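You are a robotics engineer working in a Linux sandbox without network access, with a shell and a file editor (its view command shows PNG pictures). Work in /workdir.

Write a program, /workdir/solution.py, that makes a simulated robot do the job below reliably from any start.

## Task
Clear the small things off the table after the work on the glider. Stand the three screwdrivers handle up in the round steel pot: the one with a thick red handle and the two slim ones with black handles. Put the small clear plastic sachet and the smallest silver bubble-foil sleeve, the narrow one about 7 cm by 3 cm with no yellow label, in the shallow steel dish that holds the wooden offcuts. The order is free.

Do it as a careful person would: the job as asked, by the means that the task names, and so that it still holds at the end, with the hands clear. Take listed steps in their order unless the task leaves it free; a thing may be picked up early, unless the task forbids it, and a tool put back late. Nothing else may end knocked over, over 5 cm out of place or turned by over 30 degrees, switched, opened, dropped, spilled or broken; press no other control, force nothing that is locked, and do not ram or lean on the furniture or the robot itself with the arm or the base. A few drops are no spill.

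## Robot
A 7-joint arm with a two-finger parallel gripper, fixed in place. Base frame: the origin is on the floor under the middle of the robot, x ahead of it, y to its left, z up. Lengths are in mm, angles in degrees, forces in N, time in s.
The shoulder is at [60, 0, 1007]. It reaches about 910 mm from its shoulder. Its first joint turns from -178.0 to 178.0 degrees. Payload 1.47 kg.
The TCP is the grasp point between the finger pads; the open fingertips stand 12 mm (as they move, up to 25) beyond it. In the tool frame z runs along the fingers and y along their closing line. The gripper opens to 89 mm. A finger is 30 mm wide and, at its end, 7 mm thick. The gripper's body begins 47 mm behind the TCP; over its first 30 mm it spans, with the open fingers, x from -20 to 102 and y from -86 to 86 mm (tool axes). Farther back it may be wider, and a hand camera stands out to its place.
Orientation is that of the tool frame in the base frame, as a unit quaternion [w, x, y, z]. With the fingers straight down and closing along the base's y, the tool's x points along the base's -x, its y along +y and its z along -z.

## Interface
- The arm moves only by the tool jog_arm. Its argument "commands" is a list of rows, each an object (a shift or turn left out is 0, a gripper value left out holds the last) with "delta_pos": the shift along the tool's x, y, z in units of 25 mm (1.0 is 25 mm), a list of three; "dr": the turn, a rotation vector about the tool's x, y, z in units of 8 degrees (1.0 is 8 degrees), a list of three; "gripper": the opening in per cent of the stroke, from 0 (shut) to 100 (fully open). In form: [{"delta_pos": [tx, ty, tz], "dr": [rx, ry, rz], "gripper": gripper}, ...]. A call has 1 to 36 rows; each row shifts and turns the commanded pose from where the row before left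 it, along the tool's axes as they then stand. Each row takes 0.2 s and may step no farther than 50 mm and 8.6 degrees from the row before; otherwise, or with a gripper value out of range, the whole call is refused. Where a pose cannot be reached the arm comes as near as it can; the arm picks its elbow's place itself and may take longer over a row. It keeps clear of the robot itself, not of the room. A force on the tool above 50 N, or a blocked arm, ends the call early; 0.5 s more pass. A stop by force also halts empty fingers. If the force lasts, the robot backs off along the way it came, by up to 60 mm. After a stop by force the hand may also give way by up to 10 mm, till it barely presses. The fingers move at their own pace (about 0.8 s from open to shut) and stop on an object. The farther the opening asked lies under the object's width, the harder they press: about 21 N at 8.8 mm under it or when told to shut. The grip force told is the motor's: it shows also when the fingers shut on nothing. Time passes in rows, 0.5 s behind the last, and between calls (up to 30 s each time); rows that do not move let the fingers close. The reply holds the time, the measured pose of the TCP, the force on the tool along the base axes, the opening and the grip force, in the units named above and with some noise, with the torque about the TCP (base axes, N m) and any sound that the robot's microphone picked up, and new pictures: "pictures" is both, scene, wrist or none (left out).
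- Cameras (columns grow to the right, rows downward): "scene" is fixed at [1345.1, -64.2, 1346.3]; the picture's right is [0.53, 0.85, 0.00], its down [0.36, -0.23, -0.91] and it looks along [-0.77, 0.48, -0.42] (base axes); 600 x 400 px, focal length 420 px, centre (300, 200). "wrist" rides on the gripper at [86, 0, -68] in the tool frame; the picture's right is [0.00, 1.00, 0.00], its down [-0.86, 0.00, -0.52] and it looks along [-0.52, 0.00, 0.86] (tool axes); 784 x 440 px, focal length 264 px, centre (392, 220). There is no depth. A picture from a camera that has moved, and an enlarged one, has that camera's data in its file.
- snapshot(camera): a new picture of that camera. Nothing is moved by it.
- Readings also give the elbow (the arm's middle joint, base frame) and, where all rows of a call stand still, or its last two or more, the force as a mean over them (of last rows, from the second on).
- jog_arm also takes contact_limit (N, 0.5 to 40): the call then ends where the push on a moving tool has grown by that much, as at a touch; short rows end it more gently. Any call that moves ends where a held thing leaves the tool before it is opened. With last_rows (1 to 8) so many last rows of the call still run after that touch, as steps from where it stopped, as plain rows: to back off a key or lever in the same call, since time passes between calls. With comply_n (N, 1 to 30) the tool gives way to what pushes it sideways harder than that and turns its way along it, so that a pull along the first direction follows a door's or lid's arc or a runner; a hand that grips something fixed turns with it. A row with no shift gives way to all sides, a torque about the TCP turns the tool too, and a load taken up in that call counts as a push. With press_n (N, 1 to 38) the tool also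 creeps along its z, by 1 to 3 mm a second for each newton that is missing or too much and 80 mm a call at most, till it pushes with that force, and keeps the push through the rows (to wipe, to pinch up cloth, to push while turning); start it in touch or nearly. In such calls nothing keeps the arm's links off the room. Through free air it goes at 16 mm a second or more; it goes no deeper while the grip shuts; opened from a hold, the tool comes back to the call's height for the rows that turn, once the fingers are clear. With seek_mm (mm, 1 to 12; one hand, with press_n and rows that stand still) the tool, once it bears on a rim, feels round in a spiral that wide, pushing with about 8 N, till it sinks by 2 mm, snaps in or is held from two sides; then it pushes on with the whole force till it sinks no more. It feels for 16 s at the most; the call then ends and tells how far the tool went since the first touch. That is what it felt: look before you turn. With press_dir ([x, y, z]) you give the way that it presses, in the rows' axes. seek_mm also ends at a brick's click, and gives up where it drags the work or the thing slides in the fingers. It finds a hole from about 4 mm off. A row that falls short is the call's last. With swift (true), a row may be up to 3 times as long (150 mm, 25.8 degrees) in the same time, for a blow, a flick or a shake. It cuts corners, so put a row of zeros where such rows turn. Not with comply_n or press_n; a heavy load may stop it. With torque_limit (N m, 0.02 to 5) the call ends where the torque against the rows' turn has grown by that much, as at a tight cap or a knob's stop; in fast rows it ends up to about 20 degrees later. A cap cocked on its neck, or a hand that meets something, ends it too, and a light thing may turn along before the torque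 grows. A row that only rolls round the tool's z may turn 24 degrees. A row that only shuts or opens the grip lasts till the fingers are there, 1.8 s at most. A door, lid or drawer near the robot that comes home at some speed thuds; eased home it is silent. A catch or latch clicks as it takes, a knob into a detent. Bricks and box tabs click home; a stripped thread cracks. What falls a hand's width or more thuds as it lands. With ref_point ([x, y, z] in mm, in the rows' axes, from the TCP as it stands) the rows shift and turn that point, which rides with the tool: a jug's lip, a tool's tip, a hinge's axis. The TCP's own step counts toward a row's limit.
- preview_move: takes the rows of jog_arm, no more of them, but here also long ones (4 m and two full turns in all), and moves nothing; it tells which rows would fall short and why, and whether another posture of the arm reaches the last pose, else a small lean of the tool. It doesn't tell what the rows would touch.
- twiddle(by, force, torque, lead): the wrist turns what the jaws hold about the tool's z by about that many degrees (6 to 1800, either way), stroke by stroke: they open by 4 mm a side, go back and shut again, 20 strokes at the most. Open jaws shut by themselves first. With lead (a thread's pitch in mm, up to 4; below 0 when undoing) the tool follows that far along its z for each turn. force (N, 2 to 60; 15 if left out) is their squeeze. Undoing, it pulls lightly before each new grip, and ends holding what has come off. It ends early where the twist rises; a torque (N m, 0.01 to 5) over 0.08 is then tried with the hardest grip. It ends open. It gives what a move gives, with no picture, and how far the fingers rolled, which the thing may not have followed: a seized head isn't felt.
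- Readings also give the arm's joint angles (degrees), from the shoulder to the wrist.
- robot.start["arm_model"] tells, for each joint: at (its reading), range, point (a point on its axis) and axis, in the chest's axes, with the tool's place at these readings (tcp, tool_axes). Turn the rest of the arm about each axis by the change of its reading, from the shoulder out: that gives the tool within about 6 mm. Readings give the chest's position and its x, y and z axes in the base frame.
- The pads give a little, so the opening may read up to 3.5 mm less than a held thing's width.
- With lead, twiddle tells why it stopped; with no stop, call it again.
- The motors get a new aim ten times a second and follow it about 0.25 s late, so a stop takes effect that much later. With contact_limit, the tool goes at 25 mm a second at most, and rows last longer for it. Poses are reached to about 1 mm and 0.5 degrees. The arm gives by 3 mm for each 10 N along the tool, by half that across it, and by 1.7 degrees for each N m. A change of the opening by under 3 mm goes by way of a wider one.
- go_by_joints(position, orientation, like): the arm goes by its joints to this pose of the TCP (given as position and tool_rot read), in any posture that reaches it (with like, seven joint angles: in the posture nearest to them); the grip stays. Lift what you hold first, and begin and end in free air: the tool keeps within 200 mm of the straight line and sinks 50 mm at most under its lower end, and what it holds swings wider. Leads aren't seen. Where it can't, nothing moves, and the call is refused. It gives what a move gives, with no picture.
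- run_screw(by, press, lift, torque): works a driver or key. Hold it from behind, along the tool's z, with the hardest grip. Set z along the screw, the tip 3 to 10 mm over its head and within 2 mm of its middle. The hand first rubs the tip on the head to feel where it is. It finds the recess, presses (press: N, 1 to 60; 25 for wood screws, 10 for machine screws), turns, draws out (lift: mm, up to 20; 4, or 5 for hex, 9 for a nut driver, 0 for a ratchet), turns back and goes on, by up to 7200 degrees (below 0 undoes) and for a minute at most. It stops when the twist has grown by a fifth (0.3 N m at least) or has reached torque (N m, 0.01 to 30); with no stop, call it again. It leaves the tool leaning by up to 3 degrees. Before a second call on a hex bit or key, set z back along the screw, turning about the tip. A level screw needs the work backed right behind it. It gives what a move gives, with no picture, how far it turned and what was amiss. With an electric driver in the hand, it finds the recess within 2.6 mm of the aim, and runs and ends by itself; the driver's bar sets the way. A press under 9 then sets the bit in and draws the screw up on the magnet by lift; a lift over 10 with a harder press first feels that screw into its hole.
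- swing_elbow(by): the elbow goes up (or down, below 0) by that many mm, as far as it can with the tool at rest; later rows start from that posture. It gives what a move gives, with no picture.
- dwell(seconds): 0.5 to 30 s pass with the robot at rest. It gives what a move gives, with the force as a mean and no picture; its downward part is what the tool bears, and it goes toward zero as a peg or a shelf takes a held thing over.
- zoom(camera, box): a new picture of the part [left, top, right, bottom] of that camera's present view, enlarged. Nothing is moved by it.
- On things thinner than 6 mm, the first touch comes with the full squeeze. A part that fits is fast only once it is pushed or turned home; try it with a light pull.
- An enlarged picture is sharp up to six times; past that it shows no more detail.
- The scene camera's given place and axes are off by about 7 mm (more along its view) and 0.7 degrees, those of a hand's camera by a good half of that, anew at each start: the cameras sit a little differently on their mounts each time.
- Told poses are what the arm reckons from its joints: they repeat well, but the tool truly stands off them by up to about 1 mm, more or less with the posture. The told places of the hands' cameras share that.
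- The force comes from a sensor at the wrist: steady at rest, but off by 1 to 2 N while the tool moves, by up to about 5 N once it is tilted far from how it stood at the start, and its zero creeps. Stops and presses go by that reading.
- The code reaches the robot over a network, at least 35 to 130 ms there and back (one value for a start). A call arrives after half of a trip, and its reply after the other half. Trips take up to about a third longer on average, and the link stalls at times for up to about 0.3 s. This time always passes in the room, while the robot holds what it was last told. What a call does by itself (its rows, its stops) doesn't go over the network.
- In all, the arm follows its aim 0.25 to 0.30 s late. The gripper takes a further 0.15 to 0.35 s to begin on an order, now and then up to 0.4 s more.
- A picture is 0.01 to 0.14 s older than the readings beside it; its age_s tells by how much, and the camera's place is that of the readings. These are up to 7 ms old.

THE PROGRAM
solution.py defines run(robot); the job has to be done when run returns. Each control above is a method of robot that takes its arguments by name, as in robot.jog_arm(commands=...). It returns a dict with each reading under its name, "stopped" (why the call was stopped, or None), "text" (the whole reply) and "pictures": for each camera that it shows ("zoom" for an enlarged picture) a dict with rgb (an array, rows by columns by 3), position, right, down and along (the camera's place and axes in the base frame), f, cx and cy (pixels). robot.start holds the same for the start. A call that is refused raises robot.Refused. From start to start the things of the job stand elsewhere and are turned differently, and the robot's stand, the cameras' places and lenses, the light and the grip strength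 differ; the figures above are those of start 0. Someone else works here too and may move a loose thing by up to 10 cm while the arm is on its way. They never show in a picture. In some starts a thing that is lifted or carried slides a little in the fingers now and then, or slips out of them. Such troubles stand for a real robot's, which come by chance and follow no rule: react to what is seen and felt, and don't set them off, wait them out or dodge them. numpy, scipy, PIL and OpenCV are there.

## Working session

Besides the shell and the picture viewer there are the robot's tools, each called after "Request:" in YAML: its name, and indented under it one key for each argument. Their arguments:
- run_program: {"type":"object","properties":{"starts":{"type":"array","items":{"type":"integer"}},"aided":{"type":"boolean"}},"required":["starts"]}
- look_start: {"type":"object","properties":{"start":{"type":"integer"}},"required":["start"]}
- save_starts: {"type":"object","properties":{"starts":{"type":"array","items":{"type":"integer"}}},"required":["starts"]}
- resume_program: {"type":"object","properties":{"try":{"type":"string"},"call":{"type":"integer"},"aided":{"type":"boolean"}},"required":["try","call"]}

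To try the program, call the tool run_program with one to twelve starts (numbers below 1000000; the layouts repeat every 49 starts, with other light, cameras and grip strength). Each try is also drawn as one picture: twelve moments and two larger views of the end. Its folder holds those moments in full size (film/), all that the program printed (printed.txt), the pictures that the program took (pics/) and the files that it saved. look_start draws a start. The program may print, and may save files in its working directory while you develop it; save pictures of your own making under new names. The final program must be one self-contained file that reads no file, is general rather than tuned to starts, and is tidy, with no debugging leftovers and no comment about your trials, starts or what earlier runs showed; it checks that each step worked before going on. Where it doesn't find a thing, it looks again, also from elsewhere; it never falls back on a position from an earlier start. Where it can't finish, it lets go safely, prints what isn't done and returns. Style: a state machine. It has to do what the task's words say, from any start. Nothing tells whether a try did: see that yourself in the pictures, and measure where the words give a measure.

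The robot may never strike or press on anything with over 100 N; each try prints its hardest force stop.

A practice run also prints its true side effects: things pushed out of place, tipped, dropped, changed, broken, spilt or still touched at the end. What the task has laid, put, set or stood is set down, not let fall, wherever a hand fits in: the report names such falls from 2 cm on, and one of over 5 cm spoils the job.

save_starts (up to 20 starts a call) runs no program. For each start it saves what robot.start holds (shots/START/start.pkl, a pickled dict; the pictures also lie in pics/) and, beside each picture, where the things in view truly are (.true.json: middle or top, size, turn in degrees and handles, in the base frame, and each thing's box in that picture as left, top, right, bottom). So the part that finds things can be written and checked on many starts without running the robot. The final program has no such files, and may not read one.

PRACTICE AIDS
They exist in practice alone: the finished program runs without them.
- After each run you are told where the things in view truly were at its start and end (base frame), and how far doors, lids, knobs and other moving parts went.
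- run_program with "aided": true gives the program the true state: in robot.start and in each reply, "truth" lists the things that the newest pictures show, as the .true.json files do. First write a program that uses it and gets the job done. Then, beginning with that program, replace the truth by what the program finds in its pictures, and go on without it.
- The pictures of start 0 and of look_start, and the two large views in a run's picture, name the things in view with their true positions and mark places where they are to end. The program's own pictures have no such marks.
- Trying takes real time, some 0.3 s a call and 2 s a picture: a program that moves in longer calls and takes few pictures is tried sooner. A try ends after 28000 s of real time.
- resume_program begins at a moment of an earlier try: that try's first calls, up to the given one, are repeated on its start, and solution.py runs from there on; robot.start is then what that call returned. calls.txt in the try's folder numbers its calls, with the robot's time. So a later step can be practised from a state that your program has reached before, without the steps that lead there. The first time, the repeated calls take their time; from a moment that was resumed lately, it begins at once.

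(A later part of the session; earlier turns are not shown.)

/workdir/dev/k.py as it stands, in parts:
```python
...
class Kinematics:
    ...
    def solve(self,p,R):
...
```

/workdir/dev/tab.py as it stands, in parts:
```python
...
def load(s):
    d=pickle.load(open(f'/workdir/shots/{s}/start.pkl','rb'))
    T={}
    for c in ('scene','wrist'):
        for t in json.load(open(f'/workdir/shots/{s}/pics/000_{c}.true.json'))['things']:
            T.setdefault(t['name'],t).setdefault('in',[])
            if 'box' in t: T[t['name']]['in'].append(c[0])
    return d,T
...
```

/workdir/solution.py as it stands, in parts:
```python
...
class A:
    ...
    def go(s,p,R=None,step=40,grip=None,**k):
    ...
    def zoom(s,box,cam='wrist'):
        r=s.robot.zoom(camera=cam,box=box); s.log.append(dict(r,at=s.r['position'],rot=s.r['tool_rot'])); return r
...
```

View /workdir/dev/a.png

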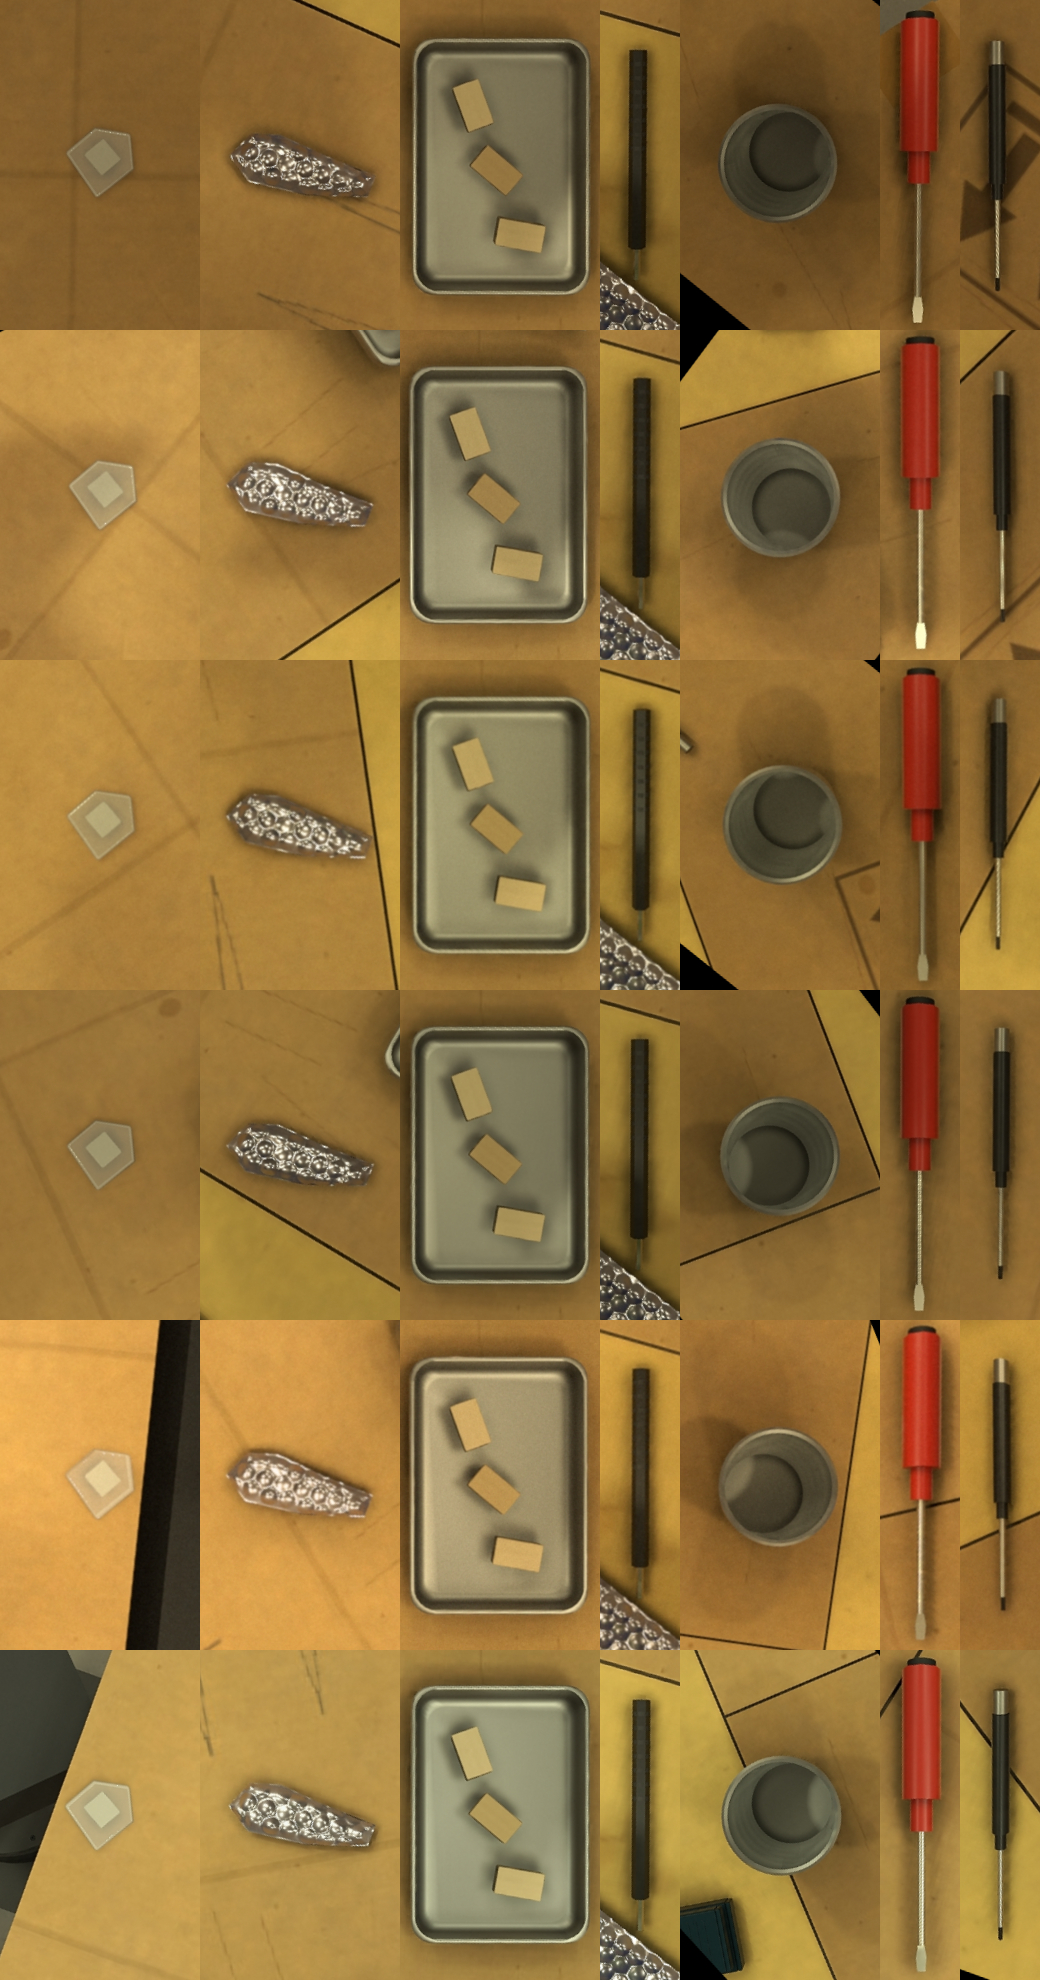

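```bash
cd /workdir; cat > src/1_head.py <<'E'
"""Clears the glider table: three screwdrivers into the pot, sachet and sleeve into the dish.

Lengths are in mm and angles in degrees, in the robot's base frame unless stated.
A pose is (x, y, z, yaw, tilt): at tilt 0 the fingers point down and the hand camera
lies towards yaw; a positive tilt swings the fingertips towards yaw.
"""
import itertools
from dataclasses import dataclass
from enum import Enum, auto

import cv2
import numpy as np
from scipy import ndimage
from scipy.optimize import least_squares
from scipy.spatial import cKDTree
from scipy.spatial.transform import Rotation


# ---------------------------------------------------------------- the things

@dataclass(frozen=True)
class Vessel:
    name: str
    length: float
    width: float
    height: float
    floor: float


@dataclass(frozen=True)
class Driver:
    """A screwdriver. Places along it are measured from the butt of the handle."""
    name: str
    colour: str
    length: float
    width: float
    neck_width: float
    body_from: float
    neck_from: float
    shaft_from: float
    grip_at: float
    balance_at: float


@dataclass(frozen=True)
class Packet:
    name: str
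    length: float
    width: float
    height: float
    glitters: bool


POT = Vessel("steel pot", 60, 60, 80, 4)
DISH = Vessel("steel dish", 128, 88, 18, 4)
HEX_DRIVER = Driver("all-black screwdriver", "black", 115, 8.4, 8.4, 0, 100, 100, 11, 48)
FINE_DRIVER = Driver("steel-capped black screwdriver", "black", 125, 8, 5.5, 12, 71, 79, 19, 48)
RED_DRIVER = Driver("red screwdriver", "red", 155, 18, 10, 3, 72, 88, 18, 50)
SLEEVE = Packet("foil sleeve", 73, 25, 9, True)
SACHET = Packet("clear sachet", 32, 26, 4, False)

# Short screwdrivers go first, so that the fingers stay above those already standing.
ORDER = (HEX_DRIVER, FINE_DRIVER, RED_DRIVER, SLEEVE, SACHET)


@dataclass
class Sighting:
    """Where a thing lies. For a screwdriver, xy is its butt and yaw points to its tip."""
    xy: np.ndarray
    yaw: float
    score: float
    outline: np.ndarray = None
    sure: bool = True


# ------------------------------------------------------------------ geometry

UP = np.array([0.0, 0.0, 1.0])
SHOULDER = np.array([60.0, 0.0, 1007.0])
STROKE = 89.0
PAD_HALF_WIDTH = 15.0


def wrap(angle):
    return (angle + 180.0) % 360.0 - 180.0


def heading(yaw):
    angle = np.radians(yaw)
    return np.stack([np.cos(angle), np.sin(angle)], axis=-1)


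def bearing(vector):
    return np.degrees(np.arctan2(vector[1], vector[0]))


def turned(points, yaw):
    return np.asarray(points) @ np.array([heading(yaw), heading(yaw + 90.0)])


def polar(place):
    """Distance and bearing of a place from the arm's first axis."""
    offset = place[:2] - SHOULDER[:2]
    return np.linalg.norm(offset), bearing(offset)


def polar_pose(radius, azimuth, z, twist, tilt):
    return np.r_[SHOULDER[:2] + radius * heading(azimuth), z, azimuth + twist, tilt]


def axes_of(poses):
    """Tool axes, as matrix columns, of one pose or of an array of poses."""
    angles = np.asarray(poses)[..., 3:5] * [1.0, -1.0]
    return Rotation.from_euler("ZY", angles, degrees=True).as_matrix() * [1.0, -1.0, -1.0]


def pose_with(tool_point, place, yaw, tilt):
    """The pose that brings a point of the tool frame to a place."""
    pose = np.r_[place, yaw, tilt]
    pose[:3] -= axes_of(pose) @ tool_point
    return pose


def shifted(pose, offset):
    return pose + np.r_[offset, 0.0, 0.0]


def subdivide(route, step, turn):
    """Poses along a route, its first left out, at most step and turn apart."""
    poses = []
    for start, end in zip(route, route[1:]):
        change = end - start
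        parts = max(np.linalg.norm(change[:3]) / step, np.linalg.norm(change[3:]) / turn, 1.0)
        poses.extend(np.linspace(start, end, int(np.ceil(parts)) + 1)[1:])
    return np.array(poses)


def fingertip_z(opening):
    """How far the fingertips stand beyond the TCP."""
    return np.interp(opening, [27, 36, 45, 53, 71, 89], [25.5, 25.0, 24.0, 22.9, 18.6, 12.4])


def lattice(*ranges):
    return np.stack(np.meshgrid(*ranges, indexing="ij"), axis=-1).reshape(-1, len(ranges))


E
cat > src/2_vision.py <<'E'
# ------------------------------------------------------------------ pictures

WORK_MIDDLE = np.array([450.0, 0.0])
WORK_HALF_SIZE = np.array([520.0, 820.0])
WORK_RADIUS = 880.0


class View:
    """A picture from the hand camera, with the camera's corrected place."""

    def __init__(self, picture, arm, mount, border=2.0):
        self.rgb = picture["rgb"]
        self.lens = np.array([[picture["f"], 0.0, picture["cx"] - 0.5],
                              [0.0, picture["f"], picture["cy"] - 0.5],
                              [0.0, 0.0, 1.0]])
        self.told_origin = np.array(picture["position"], float)
        self.told_axes = np.column_stack([picture["right"], picture["down"], picture["along"]])
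        self.tcp, self.tool_axes, self.opening = arm.position, arm.axes, arm.opening
        self.settle(mount, border)

    def frame(self, mount):
        """Origin and axes for a mount error: shift and rotation vector in camera axes."""
        turn = Rotation.from_rotvec(mount[3:6], degrees=True).as_matrix()
        return self.told_origin + self.told_axes @ mount[:3], self.told_axes @ turn

    def settle(self, mount, border=2.0):
        """Applies the mount error and masks the pixels that the hand covers."""
        self.origin, self.axes = self.frame(mount)
        self.open_pixels = np.full(self.rgb.shape[:2], 255, np.uint8)
        inner, tip = self.opening / 2 - border / 2, fingertip_z(self.opening) + border
        outer = self.opening / 2 + border
        sections = [[(inner, tip), (outer + 13, tip), (outer + 14, tip - 45), (inner, tip - 45)],
                    [(inner, tip - 38), (outer + 22, tip - 38), (outer + 56, tip - 58),
                     (outer + 56, -50), (0, -50), (inner - 8, tip - 48)]]
        parts = [[(x, side * y, z) for y, z in section for x in (-15 - border, 15 + border)]
                 for section in sections for side in (-1, 1)]
        parts.append(lattice([-30 - border, 20], [-70, 70], [-50, -42 + border]))
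        for part in parts:
            pixels = self.project(self.tcp + np.array(part) @ self.tool_axes.T)
            cv2.fillConvexPoly(self.open_pixels, cv2.convexHull(pixels.astype(np.int32)), 0)

    def project(self, points):
        rays = (points - self.origin) @ self.axes @ self.lens.T
        return rays[..., :2] / np.maximum(rays[..., 2:], 1e-3)

    def relevel(self, xy, from_z, to_z):
        """Follows lines of sight from one level plane to another."""
        share = (self.origin[2] - to_z) / (self.origin[2] - from_z)
        return self.origin[:2] + (xy - self.origin[:2]) * share

    def on_plane(self, image, corner, z, size, mm):
        """An image in this view's pixels, redrawn on a level plane; nought where out of view."""
        plane = np.column_stack([[mm, 0, 0], [0, mm, 0], np.r_[corner, z] - self.origin])
        warp = self.lens @ self.axes.T @ plane
        result = cv2.warpPerspective(image, warp, size,
                                     flags=cv2.INTER_LINEAR | cv2.WARP_INVERSE_MAP)
        depth = warp[2, 0] * np.arange(size[0]) + warp[2, 1] * np.arange(size[1])[:, None]
        result[depth + warp[2, 2] <= 0] = 0
        return result


class Patch:
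    """A view redrawn from straight above, with columns along x and rows along y."""

    def __init__(self, view, z, middle, half_size, mm):
        self.view, self.z, self.mm = view, z, mm
        self.corner = middle - half_size
        size = tuple(int(n) for n in np.ones(2) * 2 * half_size / mm)
        self.rgb = view.on_plane(view.rgb, self.corner, z, size, mm).astype(np.float32)
        self.seen = view.on_plane(view.open_pixels, self.corner, z, size, mm) == 255

    def to_base(self, pixels):
        return self.corner + np.asarray(pixels) * self.mm

    def sample(self, image, places):
        pixels = (places - self.corner) / self.mm
        return ndimage.map_coordinates(np.asarray(image, np.float32),
                                       [pixels[..., 1], pixels[..., 0]], order=1)

    def morph(self, mask, operation, diameter):
        size = int(diameter / self.mm) | 1
        disc = cv2.getStructuringElement(cv2.MORPH_ELLIPSE, (size, size))
        return cv2.morphologyEx(mask.astype(np.uint8), operation, disc) > 0


def tones(rgb):
    """Greyness (blue over red), redness (red over green) and lightness, as logarithms."""
    red, green, blue = cv2.split(np.log(rgb.astype(np.float32) + 8.0))
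    return cv2.merge([blue - red, red - green, red])


@dataclass
class Table:
    z: float
    tone: np.ndarray

    def shows_in(self, tone):
        """Which pixels have the colour of the table's covering, lit or shaded."""
        grey, red, light = cv2.split(tone - self.tone)
        return (np.abs(grey + 0.04) < 0.26) & (np.abs(red) < 0.25) & (light > -1.1)


class TonePatch(Patch):
    """A patch whose tones are measured against the bare table nearby."""

    def __init__(self, view, table, height, middle, half_size, mm):
        super().__init__(view, table.z + height, middle, half_size, mm)
        self.table = table
        tone = tones(cv2.GaussianBlur(self.rgb, (0, 0), 0.7))
        bare = (table.shows_in(tone) & self.seen).astype(np.float32)
        weighted = np.dstack([(tone - table.tone) * bare[..., None], bare])
        small = cv2.resize(weighted, None, fx=mm / 5, fy=mm / 5, interpolation=cv2.INTER_AREA)
        small = cv2.GaussianBlur(small, (0, 0), 4)
        ground = cv2.resize(small[..., :3] / (small[..., 3:] + 0.002), bare.shape[::-1])
        self.grey, self.red, self.light = cv2.split(
            (tone - table.tone - ground) * self.seen[..., None])

    def blobs(self, mask, least, most):
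        """Outlines of the wholly visible regions of a mask with an area in the given range."""
        contours, nesting = cv2.findContours(mask.astype(np.uint8), cv2.RETR_CCOMP,
                                             cv2.CHAIN_APPROX_NONE)
        inner = self.morph(self.seen, cv2.MORPH_ERODE, 3)
        inner[[0, -1], :] = inner[:, [0, -1]] = False
        for index, contour in enumerate(contours):
            columns, rows = contour[:, 0].T
            if (nesting[0, index, 3] < 0 and inner[rows, columns].all()
                    and least < cv2.contourArea(contour) * self.mm ** 2 < most):
                yield self.to_base(contour[:, 0])


# --------------------------------------------------------------- calibration

def fine_detail(view, z, mm):
    patch = Patch(view, z, WORK_MIDDLE, WORK_HALF_SIZE, mm)
    light = np.log(patch.rgb.mean(axis=2) + 10.0)
    detail = cv2.GaussianBlur(light, (0, 0), 1) - cv2.GaussianBlur(light, (0, 0), 5)
    return detail, cv2.erode(patch.seen.astype(np.uint8), np.ones((15, 15)))


def agreement(views, z):
    """How well the views coincide on a level plane."""
    layers = [np.clip(detail, -0.2, 0.2) * seen
              for detail, seen in (fine_detail(view, z, 5.0) for view in views)]
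    return (sum(layers) ** 2).sum() / (sum((layer ** 2).sum() for layer in layers) + 1e-6)


def sharp_peak(scores):
    """The subpixel place of a clear maximum of a correlation, or None."""
    row, column = np.unravel_index(scores.argmax(), scores.shape)
    near = scores[row - 1:row + 2, column - 1:column + 2].astype(float)
    if scores.max() < 0.75 or near.shape != (3, 3):
        return None
    slope = np.array([near[1, 2] - near[1, 0], near[2, 1] - near[0, 1]]) / 2
    mixed = (near[2, 2] + near[0, 0] - near[0, 2] - near[2, 0]) / 4
    curve = np.array([[near[1, 2] + near[1, 0] - 2 * near[1, 1], mixed],
                      [mixed, near[2, 1] + near[0, 1] - 2 * near[1, 1]]])
    if np.linalg.eigvalsh(curve)[1] > -0.02:
        return None
    return np.array([column, row]) - np.linalg.solve(curve, slope)


def shared_marks(views, z, reach, mm=1.5, half=12):
    """Yields marks seen in two views: the views' numbers and the mark's place in each."""
    details = [fine_detail(view, z, mm) for view in views]
    wide = half + reach
    for pair in itertools.combinations(range(len(views)), 2):
        (first, first_seen), (second, second_seen) = (details[index] for index in pair)
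        both = cv2.erode(first_seen & second_seen, np.ones((2 * half + 1,) * 2))
        both = np.pad(both[wide:-wide, wide:-wide], wide)
        corners = cv2.goodFeaturesToTrack(np.clip(first, -0.06, 0.06), 120, 0.01, 14,
                                          mask=both, blockSize=9)
        for x, y in [] if corners is None else corners[:, 0].astype(int):
            peak = sharp_peak(cv2.matchTemplate(
                second[y - wide:y + wide + 1, x - wide:x + wide + 1],
                first[y - half:y + half + 1, x - half:x + half + 1], cv2.TM_CCOEFF_NORMED))
            if peak is not None:
                pixels = np.array([[x, y], peak + [x - reach, y - reach]])
                yield pair, np.c_[WORK_MIDDLE - WORK_HALF_SIZE + pixels * mm, [z, z]]


def calibrate(views):
    """The camera's mount error and the table, from marks that several views share, or None."""
    levels = SHOULDER[2] + np.arange(-400.0, -40.0, 10.0)
    guess = np.r_[np.zeros(6), max(levels, key=lambda z: agreement(views, z))]

    def gaps(values, numbers, rays):
        origins, axes = (np.array(part)[numbers] for part in zip(*(v.frame(values) for v in views)))
        lines = np.einsum("npij,npj->npi", axes, rays)
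        hits = origins + lines * (values[6] - origins[..., 2:]) / lines[..., 2:]
        return hits[:, 0, :2] - hits[:, 1, :2]

    def residuals(values, numbers, rays, weights):
        return np.r_[(gaps(values, numbers, rays) * weights).ravel(), values[:3] / 8, values[3:6]]

    for reach in (14, 4):
        marks = list(shared_marks(views, guess[6], reach))
        if len(marks) < 40:
            return None
        numbers, places = (np.array(part) for part in zip(*marks))
        rays = np.array([[(place - views[n].origin) @ views[n].axes for n, place in zip(*mark)]
                         for mark in marks])
        for scale in (8, 4, 2, 1, 0.5, 0.5, 0.5):
            weights = 1 / (1 + (gaps(guess, numbers, rays) ** 2).sum(1, keepdims=True) / scale ** 2)
            guess = least_squares(residuals, guess, args=(numbers, rays, weights)).x
        for view in views:
            view.settle(guess)
    smooth = [tones(cv2.medianBlur(view.rgb, 21)) for view in views]
    flat = weights[:, 0] > 0.3
    samples = [smooth[n][tuple(views[n].project(place).astype(int)[::-1])]
               for n, place in zip(numbers[flat, 0], places[flat, 0])]
    if len(samples) < 25:
        return None
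    return guess[:6], Table(guess[6], np.median(samples, axis=0))


# ------------------------------------------------------------------- finders

def narrowest_box(outline):
    """Middle, yaw of the long side, length and width of the narrowest box round an outline."""
    yaws = np.arange(0.0, 180.0, 0.5)
    yaw = yaws[np.ptp(outline @ heading(yaws + 90.0).T, axis=0).argmin()]
    local = turned(outline, -yaw)
    return (turned((local.min(0) + local.max(0)) / 2, yaw), yaw, *np.ptp(local, axis=0))


def long_axis(outline):
    """Centroid and yaw of the long axis of the area inside an outline."""
    moments = cv2.moments(outline.astype(np.float32))
    yaw = bearing([moments["mu20"] - moments["mu02"], 2 * moments["mu11"]]) / 2
    return np.array([moments["m10"], moments["m01"]]) / moments["m00"], yaw


def likeness(*errors):
    """One for no error, falling off as errors pass one tolerance each."""
    return float(np.exp(-0.5 * np.sum(np.square(errors))))


def shaft_evidence(patch, driver, end, yaw):
    """How clearly a thin line runs on from one end of a handle."""
    shaft = driver.length - driver.shaft_from
    local = lattice(np.arange(driver.body_from + 2.0, shaft - 2.0), np.arange(-6.0, 6.1, 0.5))
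    places = (end + turned(local, yaw)).reshape(-1, 25, 2)
    grey, light = patch.sample(patch.grey, places), patch.sample(patch.light, places)
    greyer = grey[:, 7:-7] - np.maximum(grey[:, :-14], grey[:, 14:])
    darker = np.minimum(light[:, :-14], light[:, 14:]) - light[:, 7:-7]
    return np.median(greyer + np.clip(darker, 0.0, 0.15) / 2, axis=0).max()


def find_drivers(patch, driver):
    if driver.colour == "red":
        masks = [patch.morph(patch.red > 0.45, cv2.MORPH_CLOSE, 3)]
    else:
        masks = [(patch.light < level) & (patch.red < 0.2) for level in (-0.6, -0.85)]
        masks = [patch.morph(mask, cv2.MORPH_CLOSE, 2) for mask in masks]
        masks = [mask & ~patch.morph(mask, cv2.MORPH_OPEN, 16) for mask in masks]
    handle = driver.shaft_from - driver.body_from
    area = handle * driver.width
    for mask in masks:
        for outline in patch.blobs(patch.morph(mask, cv2.MORPH_OPEN, 3.6), area / 3, area * 2):
            outline = patch.view.relevel(outline, patch.z, patch.table.z + driver.width / 2)
            centroid, yaw = long_axis(outline)
            local = turned(outline - centroid, -yaw)
            length, width = np.ptp(local[:, 0]), 2 * np.median(np.abs(local[:, 1])) + patch.mm
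            middle = centroid + heading(yaw) * (local[:, 0].min() + length / 2)
            ahead, behind = (shaft_evidence(patch, driver, middle + heading(a) * length / 2, a)
                             for a in (yaw, yaw + 180.0))
            yaw = yaw if ahead > behind else wrap(yaw + 180.0)
            score = likeness((length - handle) / 8, (width - driver.width) / 2.5)
            yield Sighting(middle - heading(yaw) * (driver.body_from + handle / 2), yaw, score,
                           sure=abs(ahead - behind) > 0.06)


def find_packets(patch, packet):
    area = packet.length * packet.width
    if packet.glitters:
        masks = [patch.grey > 0.27, (patch.grey > 0.35) & (patch.light > -0.7)]
    else:
        masks = [(patch.grey > level) & (patch.light > -0.3) for level in (0.14, 0.2)]
    for mask in masks:
        mask = patch.morph(patch.morph(mask, cv2.MORPH_CLOSE, 2), cv2.MORPH_OPEN, 5)
        for outline in patch.blobs(mask, 0.4 * area, 1.3 * area):
            middle, yaw, length, width = narrowest_box(outline)
            core = middle + turned(lattice(np.arange(-8.0, 9.0), np.arange(-6.0, 7.0)), yaw)
            light, grey = patch.sample(patch.light, core), patch.sample(patch.grey, core)
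            score = likeness((length - packet.length) / 6, (width - packet.width) / 4)
            if (light.std() > 0.1) != packet.glitters:
                score *= 0.5
            if grey.mean() < 0.3 or light.mean() < -0.7:
                continue
            outline = patch.view.relevel(outline, patch.z, patch.table.z + packet.height / 2)
            centroid, axis_yaw = long_axis(outline)
            yaw = axis_yaw if length > 2 * width else yaw
            yield Sighting(centroid, yaw, score, turned(outline - centroid, -yaw))


def find_dishes(patch, dish):
    area = dish.length * dish.width
    for neck in (2, 30):
        steel = patch.morph(patch.grey > 0.35, cv2.MORPH_OPEN, 2)
        steel = patch.morph(filled(steel, area / 3 / patch.mm ** 2), cv2.MORPH_OPEN, neck)
        for outline in patch.blobs(steel, 0.75 * area, 1.3 * area):
            middle, yaw, length, width = narrowest_box(outline)
            floor = middle + turned(lattice(np.arange(-50, 51, 5), np.arange(-30, 31, 5)), yaw)
            if np.median(patch.sample(patch.light, floor)) > -0.8:
                yield Sighting(middle, yaw,
                               likeness((length - dish.length) / 6, (width - dish.width) / 6))


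def filled(mask, largest):
    """The mask with its holes of up to the given number of pixels filled."""
    _, labels, stats, _ = cv2.connectedComponentsWithStats((~mask).astype(np.uint8), connectivity=4)
    return mask | (stats[:, cv2.CC_STAT_AREA] <= largest)[labels]


def find_pots(patch, pot):
    radius = pot.width / 2
    span = np.arange(-int(38 / patch.mm), int(38 / patch.mm) + 1) * patch.mm
    distance = np.hypot(span, span[:, None])
    steel, seen = (patch.grey > 0.4).astype(np.float32), patch.seen.astype(np.float32)
    shares = []
    for ring in (np.abs(distance - radius + 4) < 2.5, np.abs(distance - radius - 4.5) < 2.5):
        ring = (ring / ring.sum()).astype(np.float32)
        shares.append(cv2.filter2D(steel, -1, ring) / np.maximum(cv2.filter2D(seen, -1, ring), 0.4))
    response = shares[0] - shares[1]
    peaks = (response > 0.4) & (response == ndimage.maximum_filter(response, len(span)))
    spokes, radii = heading(np.arange(0.0, 360.0, 5.0)), np.arange(radius - 7, radius + 7, 0.25)
    for middle in patch.to_base(np.argwhere(peaks)[:, ::-1]):
        places = middle + spokes[:, None] * radii[:, None]
        fall = -ndimage.gaussian_filter1d(patch.sample(patch.grey, places), 3, axis=1, order=1)
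        visible = patch.sample(patch.seen, places).min(axis=1) > 0.99
        usable = visible & (fall.max(axis=1) > 0.012)
        edge = places[np.arange(len(spokes)), fall.argmax(axis=1)][usable]
        if len(edge) < 20:
            continue
        fit = least_squares(lambda c, e=edge: np.linalg.norm(e - c, axis=1) - radius + 0.3,
                            middle, loss="cauchy", f_scale=0.7)
        on_circle = np.count_nonzero(np.abs(fit.fun) < 1.3)
        yield Sighting(fit.x, 0.0, (on_circle / max(visible.sum(), 30)) ** 2)


def find(view, table, things, middle=WORK_MIDDLE, half_size=WORK_HALF_SIZE, mm=1.0):
    """For each thing, its sightings within reach in one view, the best first."""
    patches, found = {}, {}
    for thing in things:
        height = thing.height if isinstance(thing, Vessel) else 4.0
        if height not in patches:
            patches[height] = TonePatch(view, table, height, middle, half_size, mm)
        finder = (find_drivers if isinstance(thing, Driver) else
                  find_packets if isinstance(thing, Packet) else
                  find_pots if thing is POT else find_dishes)
        sightings = [sighting for sighting in finder(patches[height], thing)
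                     if sighting.score > 0.25 and polar(sighting.xy)[0] < WORK_RADIUS]
        found[thing] = []
        for sighting in sorted(sightings, key=lambda s: -s.score):
            if all(apart(thing, sighting, other) > 20 for other in found[thing]):
                found[thing].append(sighting)
    return found


def middle_of(thing, sighting):
    """The middle of a thing; for a screwdriver, that of its coloured handle."""
    if isinstance(thing, Driver):
        return sighting.xy + heading(sighting.yaw) * (thing.body_from + thing.shaft_from) / 2
    return sighting.xy


def apart(thing, first, second):
    return np.linalg.norm(middle_of(thing, first) - middle_of(thing, second))


def vote(thing, sightings):
    """One sighting for each place where views saw the thing, the best supported first."""
    groups = []
    for sighting in sorted(sightings, key=lambda s: -s.score - s.sure):
        group = next((g for g in groups if apart(thing, g[0], sighting) < 12), None)
        if group is None:
            groups.append([sighting])
        else:
            group.append(sighting)
    return [group[0] for group in sorted(groups, key=lambda g: -sum(s.score for s in g))]


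E
cat > dev/lib.py <<'E'
import sys,glob,pickle,time,os
sys.path.insert(0,'/workdir/dev')
exec(''.join(open(f).read() for f in sorted(glob.glob('/workdir/src/[0-9]_*.py'))))
np.set_printoptions(suppress=True,linewidth=200,precision=1)
NAMES={'hex driver':HEX_DRIVER,'precision screwdriver':FINE_DRIVER,'flat screwdriver':RED_DRIVER,'padded propeller sleeve':SLEEVE,'small spares sachet':SACHET,'brush pot':POT,'parts dish':DISH}
class FakeArm:
    def __init__(s,l):
        s.position=np.array(l['at']); w,x,y,z=l['rot']; s.axes=Rotation.from_quat([x,y,z,w]).as_matrix(); s.opening=l.get('opening',l.get('open',88.8))
def view_of(l,mount,border=2):
    p=l['pictures']; return View(p['zoom'] if 'zoom' in p else p['wrist'],FakeArm(l),mount,border)
def err(thing,s,t):
    c=s.xy+(heading(s.yaw)*thing.length/2 if isinstance(thing,Driver) else 0)
    return np.linalg.norm(c-t['centre'][:2])
E
cat > dev/ev.py <<'E'
from lib import *
for d in sorted(glob.glob('/workdir/runs/00[56]_*')):
    L=pickle.load(open(d+'/log.pkl','rb')); t0=time.time()
    V=[view_of(l,np.zeros(6),8) for l in L if 'target' not in l]
    if os.path.exists(d+'/cal.pkl'): mount,z,tone=pickle.load(open(d+'/cal.pkl','rb')); table=Table(z,tone); [v.settle(mount) for v in V]
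    else: mount,table=calibrate(V); pickle.dump((mount,table.z,table.tone),open(d+'/cal.pkl','wb'))
    t1=time.time()
    T={t['name']:t for l in L for t in l.get('truth',[])}
    F=[find(v,table,NAMES.values()) for v in V]; t2=time.time()
    o=f"{d[-7:]} z{table.z:.1f} {table.tone[0]:.2f} {t1-t0:.0f}s {t2-t1:.0f}s"
    for n,th in NAMES.items():
        al=[s for f in F for s in f[th]]; g=vote(th,al)
        o+=f" |{n[:4]} "+','.join(f"{err(th,s,T[n]):.0f}:{sum(a.score for a in al if apart(th,a,s)<12):.1f}" for s in g[:2])
        for l in L:
            if l.get('target')==n:
                f=find(view_of(l,mount),table,[th],np.array(T[n]['centre'][:2]),110,.5)[th]
                o+=(f" {err(th,f[0],T[n]):.1f}/{f[0].score:.1f}"+('' if f[0].sure else '?') if f else ' NONE')
    print(o)
E
cd dev; python3 ev.py
```

```text
_start0 z800.2 -1.06 3s 5s |hex  1:2.3,893:0.7 |prec 2:1.9,573:0.6 |flat 3:1.7 |padd 5:1.8 |smal 3:1.8 |brus 1:2.3,64:0.3 |part 0:3.3
start18 z800.6 -0.99 2s 7s |hex  2:1.8 |prec 2:2.8,975:0.9 |flat 5:2.8 |padd 3:1.9 |smal 3:1.3,288:0.3 |brus 3:3.3 |part 1:1.8
start29 z800.8 -0.92 3s 7s |hex  1:2.5 |prec 0:2.9,800:1.5 |flat 4:2.9 |padd 1:2.9 |smal 3:1.5 |brus 2:3.5,813:0.4 |part 1:1.0
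_start5 z800.1 -1.02 3s 7s |hex  2:1.8 |prec 3:2.1,544:0.6 |flat 5:2.8 |padd 2:1.3 |smal 1:1.1,430:0.5 |brus 3:2.5 |part 3:2.7
_start1 z798.4 -1.00 4s 9s |hex  1:4.6,889:1.0 1.5/1.0 1.5/1.0 |prec 3:5.2,607:1.0 1.4/1.0 2.0/0.8 |flat 2:2.7 1.3/1.0 0.8/1.0 |padd 4:4.5 2.3/0.8 2.2/0.9 |smal 4:1.1 3.7/0.7 3.7/0.8 |brus 2:3.7,163:0.4 1.8/1.0 1.8/1.0 |part 1:3.6 0.6/1.0 0.8/1.0
start10 z799.6 -0.99 5s 11s |hex  1:3.3,864:0.8 0.6/1.0 0.6/1.0 |prec 1:5.3,540:1.0 1.5/1.0 1.2/1.0 |flat 2:2.8 2.7/1.0 2.0/1.0 |padd 5:4.6 3.1/0.4 3.2/0.9 |smal 2:2.5,989:0.9 2.5/0.6 2.5/0.8 |brus 2:1.9,212:0.3 1.6/1.0 1.0/1.0 |part 0:4.1 0.4/0.9 0.6/1.0
start17 z799.5 -0.94 6s 11s |hex  1:4.3,824:0.6 0.8/1.0 0.7/1.0 |prec 2:4.6,421:1.0 1.0/1.0 1.2/1.0 |flat 4:4.1 3.1/1.0 2.5/1.0 |padd 2:4.7 2.8/0.8 2.5/0.8 |smal 2:3.2,304:0.3 2.4/0.8 2.5/0.8 |brus 1:4.4 0.7/1.0 0.4/1.0 |part 1:3.6 0.2/1.0 0.2/1.0
start21 z800.7 -0.97 5s 12s |hex  1:4.2 0.7/1.0 0.8/1.0 |prec 1:4.7,488:0.4 1.1/1.0 0.9/1.0 |flat 1:1.7 2.1/1.0 1.7/1.0 |padd 3:3.9 2.6/0.8 2.8/0.8 |smal 3:2.6 3.2/0.8 3.3/0.8 |brus 1:5.0 1.2/1.0 1.2/1.0 |part 2:4.7 1.1/1.0 1.4/1.0
start25 z799.4 -0.87 8s 13s |hex  0:4.4,564:0.6 0.3/1.0 0.3/1.0 |prec 1:4.6,460:1.0 0.6/1.0 0.5/1.0 |flat 2:4.4 2.6/1.0 2.0/1.0 |padd 2:3.5 2.2/0.9 1.9/0.9 |smal 3:2.0 2.3/0.7 2.3/0.8 |brus 1:4.7,197:0.3 0.8/1.0 0.5/1.0 |part 1:1.9 0.5/1.0 0.6/1.0
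start28 z800.2 -1.01 6s 14s |hex  2:4.3,820:0.6 0.5/1.0 0.5/1.0 |prec 1:3.8,295:0.6 0.8/1.0 0.8/1.0 |flat 3:3.7 2.8/1.0 2.4/1.0 |padd 2:3.9 2.3/0.8 2.1/0.9 |smal 3:2.4,862:0.4 3.0/0.8 3.1/0.8 |brus 2:2.8 0.4/0.9 0.5/1.0 |part 1:3.6 1.1/1.0 1.3/1.0
_start3 z800.9 -0.96 6s 12s |hex  3:2.3,885:0.5 2.5/1.0 2.6/0.9 |prec 3:4.0,309:0.8 2.4/1.0 2.5/0.9 |flat 1:4.4 2.7/1.0 2.2/1.0 |padd 7:5.6 4.8/0.9 4.5/0.9 |smal 2:3.8,366:0.3 1.1/0.8 1.1/0.8 |brus 3:4.1,132:0.4 2.5/1.0 2.3/1.0 |part 3:3.7 2.5/1.0 2.5/1.0
start33 z799.5 -0.86 7s 11s |hex  1:3.6,518:0.7 1.2/1.0 1.0/0.9 |prec 1:3.7,196:0.9 0.5/1.0 0.4/1.0 |flat 2:4.0 2.8/1.0 2.1/1.0 |padd 4:3.8 3.5/0.9 3.1/0.9 |smal 3:3.5,359:0.3 2.9/0.7 2.9/0.8 |brus 0:1.6 0.3/1.0 0.3/1.0 |part 1:2.7 0.0/0.9 0.2/1.0
start34 z798.9 -0.98 4s 11s |hex  1:3.9,909:0.7 0.3/1.0 0.3/1.0 |prec 1:4.5,462:0.9 0.5/1.0 0.3/1.0 |flat 4:4.2 3.3/1.0 2.6/1.0 |padd 4:4.1 3.6/0.9 3.4/0.9 |smal 3:1.6,606:0.5 2.3/0.7 2.5/0.8 |brus 2:4.1 1.5/1.0 1.1/1.0 |part 0:4.4 0.6/0.9 0.6/1.0
_start6 z800.4 -0.90 6s 7s |hex  1:3.2,576:0.9 1.4/0.9 1.6/1.0 |prec 2:4.1,1088:0.9 1.5/1.0 1.5/1.0 |flat 2:2.3 3.2/1.0 2.5/1.0 |padd 5:2.3 4.9/0.5 4.0/0.8 |smal 3:2.8,437:0.7 3.2/0.7 3.1/0.8 |brus 2:2.6,66:0.3 1.8/1.0 1.7/1.0 |part 1:1.6 1.5/0.8 1.7/1.0
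start67 z799.0 -0.99 5s 8s |hex  1:3.1,572:0.4 0.9/0.9 1.1/1.0 |prec 2:4.1,953:0.7 1.2/1.0 1.2/1.0 |flat 2:4.6 3.9/1.0 3.2/1.0 |padd 4:1.9,513:0.3 3.0/0.6 2.5/0.8 |smal 4:1.9,631:0.4 2.7/0.7 2.8/0.7 |brus 1:3.5 1.5/1.0 1.2/1.0 |part 0:2.5 1.0/0.9 0.6/1.0
_start7 z799.4 -0.92 5s 8s |hex  1:4.7,572:0.5 1.1/1.0 1.4/1.0 |prec 2:2.9,1006:1.6 0.9/1.0 1.1/1.0 |flat 5:3.8 3.5/1.0 2.9/1.0 |padd 4:3.5 2.3/0.7 2.2/0.9 |smal 4:4.1 3.3/0.7 3.3/0.8 |brus 2:4.5,356:0.3 1.3/1.0 1.1/1.0 |part 2:2.7 1.3/0.9 1.1/1.0
```

```bash
cd /workdir; cat > src/3_hold.py <<'E'
# --------------------------------------------------------- things in the hand

@dataclass
class Hold:
    """A gripped thing in the tool frame: a screwdriver's butt or a packet's middle, and its axis."""
    thing: object
    origin: np.ndarray
    axis: np.ndarray
    opening: float
    outline: np.ndarray = None

    def tip(self):
        return self.origin + self.axis * self.thing.length

    def balls(self):
        if isinstance(self.thing, Packet):
            edge = self.outline[::max(1, len(self.outline) // 12)]
            return np.c_[edge, np.tile([self.origin[2], self.thing.height / 2], (len(edge), 1))]
        along = np.linspace(0.0, self.thing.length, 12)
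        radii = np.where(along < self.thing.shaft_from, self.thing.width / 2, 2.0)
        return np.c_[self.origin + np.outer(along, self.axis), radii]


E
cat > src/4_space.py <<'E'
# ---------------------------------------------------------------- free space

def hand_balls(opening):
    """Balls (x, y, z, radius) in the tool frame that cover fingers, body, camera and wrist."""
    half, tip = opening / 2, fingertip_z(opening)
    side = [(x, half + 3.5, tip - 4, 4) for x in (-11, 0, 11)]
    side += [(x, half + 6, tip - back, 7) for x in (-8, 8) for back in (14, 28)]
    side += [(0, half + 12, tip - 45, 14), (0, half + 28, tip - 57, 13),
             (0, half + 42, tip - 67, 14), (90, 20, -78, 22)]
    side += [(0, 25, z, 32) for z in (-72, -100, -130)]
    middle = [(-42, 0, -96, 26), (55, 0, -103, 15)] + [(0, 0, z, 48) for z in (-165, -205, -245)]
    return np.vstack([side, np.array(side) * [1, -1, 1, 1], middle])


def wrist_of(poses):
    """Where the arm's last joint and the end of its forearm lie, roughly, at these poses."""
    poses = np.atleast_2d(poses)
    along = axes_of(poses)[:, :, 2]
    joint = poses[:, :3] - 247.0 * along
    inward = (SHOULDER - joint) * [1.0, 1.0, 0.0]
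    inward -= along * (inward * along).sum(axis=1, keepdims=True)
    return joint, joint + 76.0 * inward / (np.linalg.norm(inward, axis=1, keepdims=True) + 1e-6)


def body_points(thing, sighting):
    """Points on a thing that lies or stands on the table, with z from the table."""
    if isinstance(thing, Driver):
        local = lattice(np.arange(0.0, thing.length + 1, 5), [-0.4, 0.4], [0.8])
        local[:, 1] *= np.where(local[:, 0] < thing.shaft_from, thing.width, 3.0)
        local[:, 2] *= thing.width
    elif thing is POT:
        angles, levels = lattice(np.arange(0, 360, 12), np.arange(8, thing.height + 1, 8)).T
        local = np.c_[heading(angles) * thing.width / 2, levels]
    else:
        local = lattice(np.linspace(-0.5, 0.5, 21) * thing.length,
                        np.linspace(-0.5, 0.5, 15) * thing.width, [thing.height])
    return np.c_[sighting.xy + turned(local[:, :2], sighting.yaw), local[:, 2]]


class Space:
    """The table's extent and what stands on it, from where views show no bare table."""

    CELL = 8.0

    def __init__(self, views, table, places):
        self.table = table
        corner = WORK_MIDDLE - WORK_HALF_SIZE
        size = tuple(int(n) for n in 2 * WORK_HALF_SIZE / self.CELL)
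        masks = []
        for view in views:
            bare = table.shows_in(tones(cv2.medianBlur(view.rgb, 3))).astype(np.uint8)
            masks.append(cv2.morphologyEx(bare, cv2.MORPH_CLOSE, np.ones((4, 4))) * view.open_pixels)

        def seen_through(height):
            return np.any([view.on_plane(mask, corner, table.z + height, size, self.CELL) > 200
                           for view, mask in zip(views, masks)], axis=0)

        ground = ndimage.binary_opening(seen_through(0.0), iterations=2).astype(np.uint8)
        regions, _ = cv2.findContours(ground, cv2.RETR_EXTERNAL, cv2.CHAIN_APPROX_SIMPLE)
        hull = cv2.convexHull(max(regions, key=cv2.contourArea))
        self.edge = (corner + hull[:, 0] * self.CELL).astype(np.float32)
        standing = ndimage.binary_erosion(cv2.fillConvexPoly(ground * 0, hull, 1), iterations=3)
        cells = corner + lattice(np.arange(size[1]), np.arange(size[0]))[:, ::-1] * self.CELL
        for thing, sighting in places.items():
            distance, _ = cKDTree(body_points(thing, sighting)[:, :2]).query(cells)
            standing &= distance.reshape(standing.shape) > (31 if thing is POT else 10)
        layers = []
        for height in np.arange(4.0, 330.0, self.CELL):
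            standing &= ~seen_through(height)
            layers.append(np.c_[cells[standing.ravel()], np.full(standing.sum(), height)])
        self.clutter = np.vstack(layers)
        self.obstacles = None

    def arrange(self, places, pot_top):
        """Sets the obstacles: the clutter, the given things and what sticks out of the pot."""
        points = [self.clutter] + [body_points(*item) for item in places.items()]
        if POT in places:
            angles, levels = lattice(np.arange(0, 360, 15), np.arange(pot_top, POT.height, -10)).T
            points.append(np.c_[places[POT].xy + heading(angles) * levels[:, None] / 3, levels])
        self.obstacles = cKDTree(np.vstack(points) + UP * self.table.z)

    def inside(self, xy):
        """How far a place lies inside the table's edge."""
        return cv2.pointPolygonTest(self.edge, (float(xy[0]), float(xy[1])), True)

    def clearance(self, poses, opening, hold=None, with_table=False):
        """For each pose, the least gap between obstacles and the hand with what it holds."""
        poses = np.atleast_2d(poses)
        balls = np.vstack([hand_balls(opening)] + ([hold.balls()] if hold else []))
        centres = poses[:, None, :3] + np.einsum("nij,bj->nbi", axes_of(poses), balls[:, :3])
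        centres = np.concatenate([centres, wrist_of(poses)[1][:, None]], axis=1)
        distance, _ = self.obstacles.query(centres, distance_upper_bound=110.0)
        if with_table:
            distance = np.minimum(distance, centres[..., 2] - self.table.z)
        return np.minimum(distance - np.r_[balls[:, 3], 55.0], 50.0).min(axis=1)


class DishPlan:
    """The free floor of the dish, from a close view of it."""

    MM = 0.5

    def __init__(self, view, table, sighting):
        self.sighting = sighting
        self.patch = TonePatch(view, table, DISH.height - 3, sighting.xy, 95.0, self.MM)
        rows, columns = np.indices(self.patch.seen.shape)
        local = turned(self.patch.to_base(np.dstack([columns, rows])) - sighting.xy, -sighting.yaw)
        self.to_wall = (np.array([DISH.length, DISH.width]) / 2 - 6 - np.abs(local)).min(axis=2)
        steel = np.median(self.patch.grey[self.to_wall > 0])
        wood = self.patch.morph(self.patch.grey < 0.68 * steel, cv2.MORPH_OPEN, 5)
        self.wood = wood & (self.to_wall > 0)

    def spots(self, hold, laid):
        """Places (room in mm, x, y, yaw) for the TCP to lay a packet, the best for each yaw.

        laid holds outlines of what already lies there, in the dish's own frame.
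        """
        taken = self.wood.astype(np.uint8)
        for outline in laid:
            places = self.sighting.xy + turned(outline, self.sighting.yaw)
            cv2.fillPoly(taken, [((places - self.patch.corner) / self.MM).astype(np.int32)], 1)
        to_things = (ndimage.distance_transform_edt(taken == 0)
                     - ndimage.distance_transform_edt(taken)) * self.MM
        room = np.minimum(to_things, self.to_wall)
        half = hold.opening / 2 + 2
        finger = np.array([(x, half + y) for x in (-15, -7, 0, 7, 15) for y in (-2, 6)]
                          + [(x, half + 9) for x in (-8, 0, 8)])
        packet = hold.outline[::max(1, len(hold.outline) // 40)]
        footprint = np.vstack([finger, -finger, packet, packet / 2]) * [1, -1]
        places = self.sighting.xy + turned(lattice(np.arange(-45, 46, 1.5), np.arange(-27, 28, 1.5)),
                                           self.sighting.yaw)
        for yaw in self.sighting.yaw + np.arange(0.0, 360.0, 7.5):
            least = self.patch.sample(room, places[:, None] + turned(footprint, yaw)).min(axis=1)
            yield (least.max(), *places[least.argmax()], yaw)


E
cat > src/5_arm.py <<'E'
# ------------------------------------------------------------------- the arm

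class Setback(Exception):
    """A step did not work out."""


class Arm:
    def __init__(self, robot):
        self.robot = robot
        self.reading = robot.start

    @property
    def position(self):
        return np.array(self.reading["position"], float)

    @property
    def axes(self):
        return Rotation.from_quat(np.roll(self.reading["tool_rot"], -1)).as_matrix()

    @property
    def opening(self):
        return self.reading["opening"]

    @property
    def joints(self):
        return np.array(self.reading["joint angles"], float)

    @property
    def pose(self):
        axes = self.axes
        return np.r_[self.position, bearing(axes[:, 1]) + 90.0, bearing([-axes[2, 2], axes[2, 0]])]

    def rows(self, route, step, turn):
        """Rows along a route from the present pose; its yaws run on from the present yaw."""
        position, axes, rows = self.position, self.axes, []
        for pose in subdivide([self.pose, *route], step, turn):
            target = axes_of(pose)
            spin = Rotation.from_matrix(axes.T @ target).as_rotvec(degrees=True)
            rows.append({"delta_pos": (axes.T @ (pose[:3] - position) / 25.0).tolist(),
                         "dr": (spin / 8.0).tolist()})
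            position, axes = pose[:3], target
        return rows

    def windings(self, goal):
        """The goal with its yaw reached either way round, the kinder way for the wrist first."""
        here, joints = self.pose, self.joints
        roll = joints[6] + joints[4] * np.cos(np.radians(joints[5]))
        swing = polar(wrist_of(goal)[0][0])[1] - polar(wrist_of(here)[0][0])[1]
        turns = wrap(goal[3] - here[3]) + np.array([-360.0, 0.0, 360.0])
        rolls = np.abs(roll + swing - turns)
        return [np.r_[goal[:3], here[3] + turns[index], goal[4]]
                for index in np.argsort(rolls) if rolls[index] < 215.0]

    def reaches(self, route):
        rows = self.rows(route, 120.0, 20.0)
        try:
            return "fall short" not in self.robot.preview_move(commands=rows)["text"]
        except self.robot.Refused:
            return False

    def jog(self, rows, **options):
        """Runs rows; returns why they were stopped, or None."""
        for first in range(0, len(rows), 36):
            self.reading = self.robot.jog_arm(commands=rows[first:first + 36], **options)
            if self.reading["stopped"]:
                break
        return self.reading["stopped"]

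    def follow(self, route, step=30.0, opening=None):
        rows = self.rows(route, step, 7.0) + [{}, {}]
        if opening is not None:
            rows[0]["gripper"] = 100.0 * opening / STROKE
        stopped = self.jog(rows)
        if stopped or np.linalg.norm(self.position - route[-1][:3]) > 8.0:
            raise Setback(stopped or "the arm fell short")

    def nearby(self, pose):
        """The pose with its yaw reached the short way round."""
        yaw = self.pose[3]
        return np.r_[pose[:3], yaw + wrap(pose[3] - yaw), pose[4]]

    def move(self, pose, step=20.0, opening=None):
        self.follow([self.nearby(pose)], step, opening)

    def shift(self, offset, step=12.0):
        self.move(shifted(self.pose, offset), step)

    def feel(self, pose, step):
        """Moves towards a pose until something is touched; returns whether it was."""
        return bool(self.jog(self.rows([self.nearby(pose)], step, 2.0), contact_limit=3.0))

    def grip(self, opening):
        self.jog([{"gripper": float(np.clip(100.0 * opening / STROKE, 0.0, 100.0))}, {}, {}])

    def is_twisted(self):
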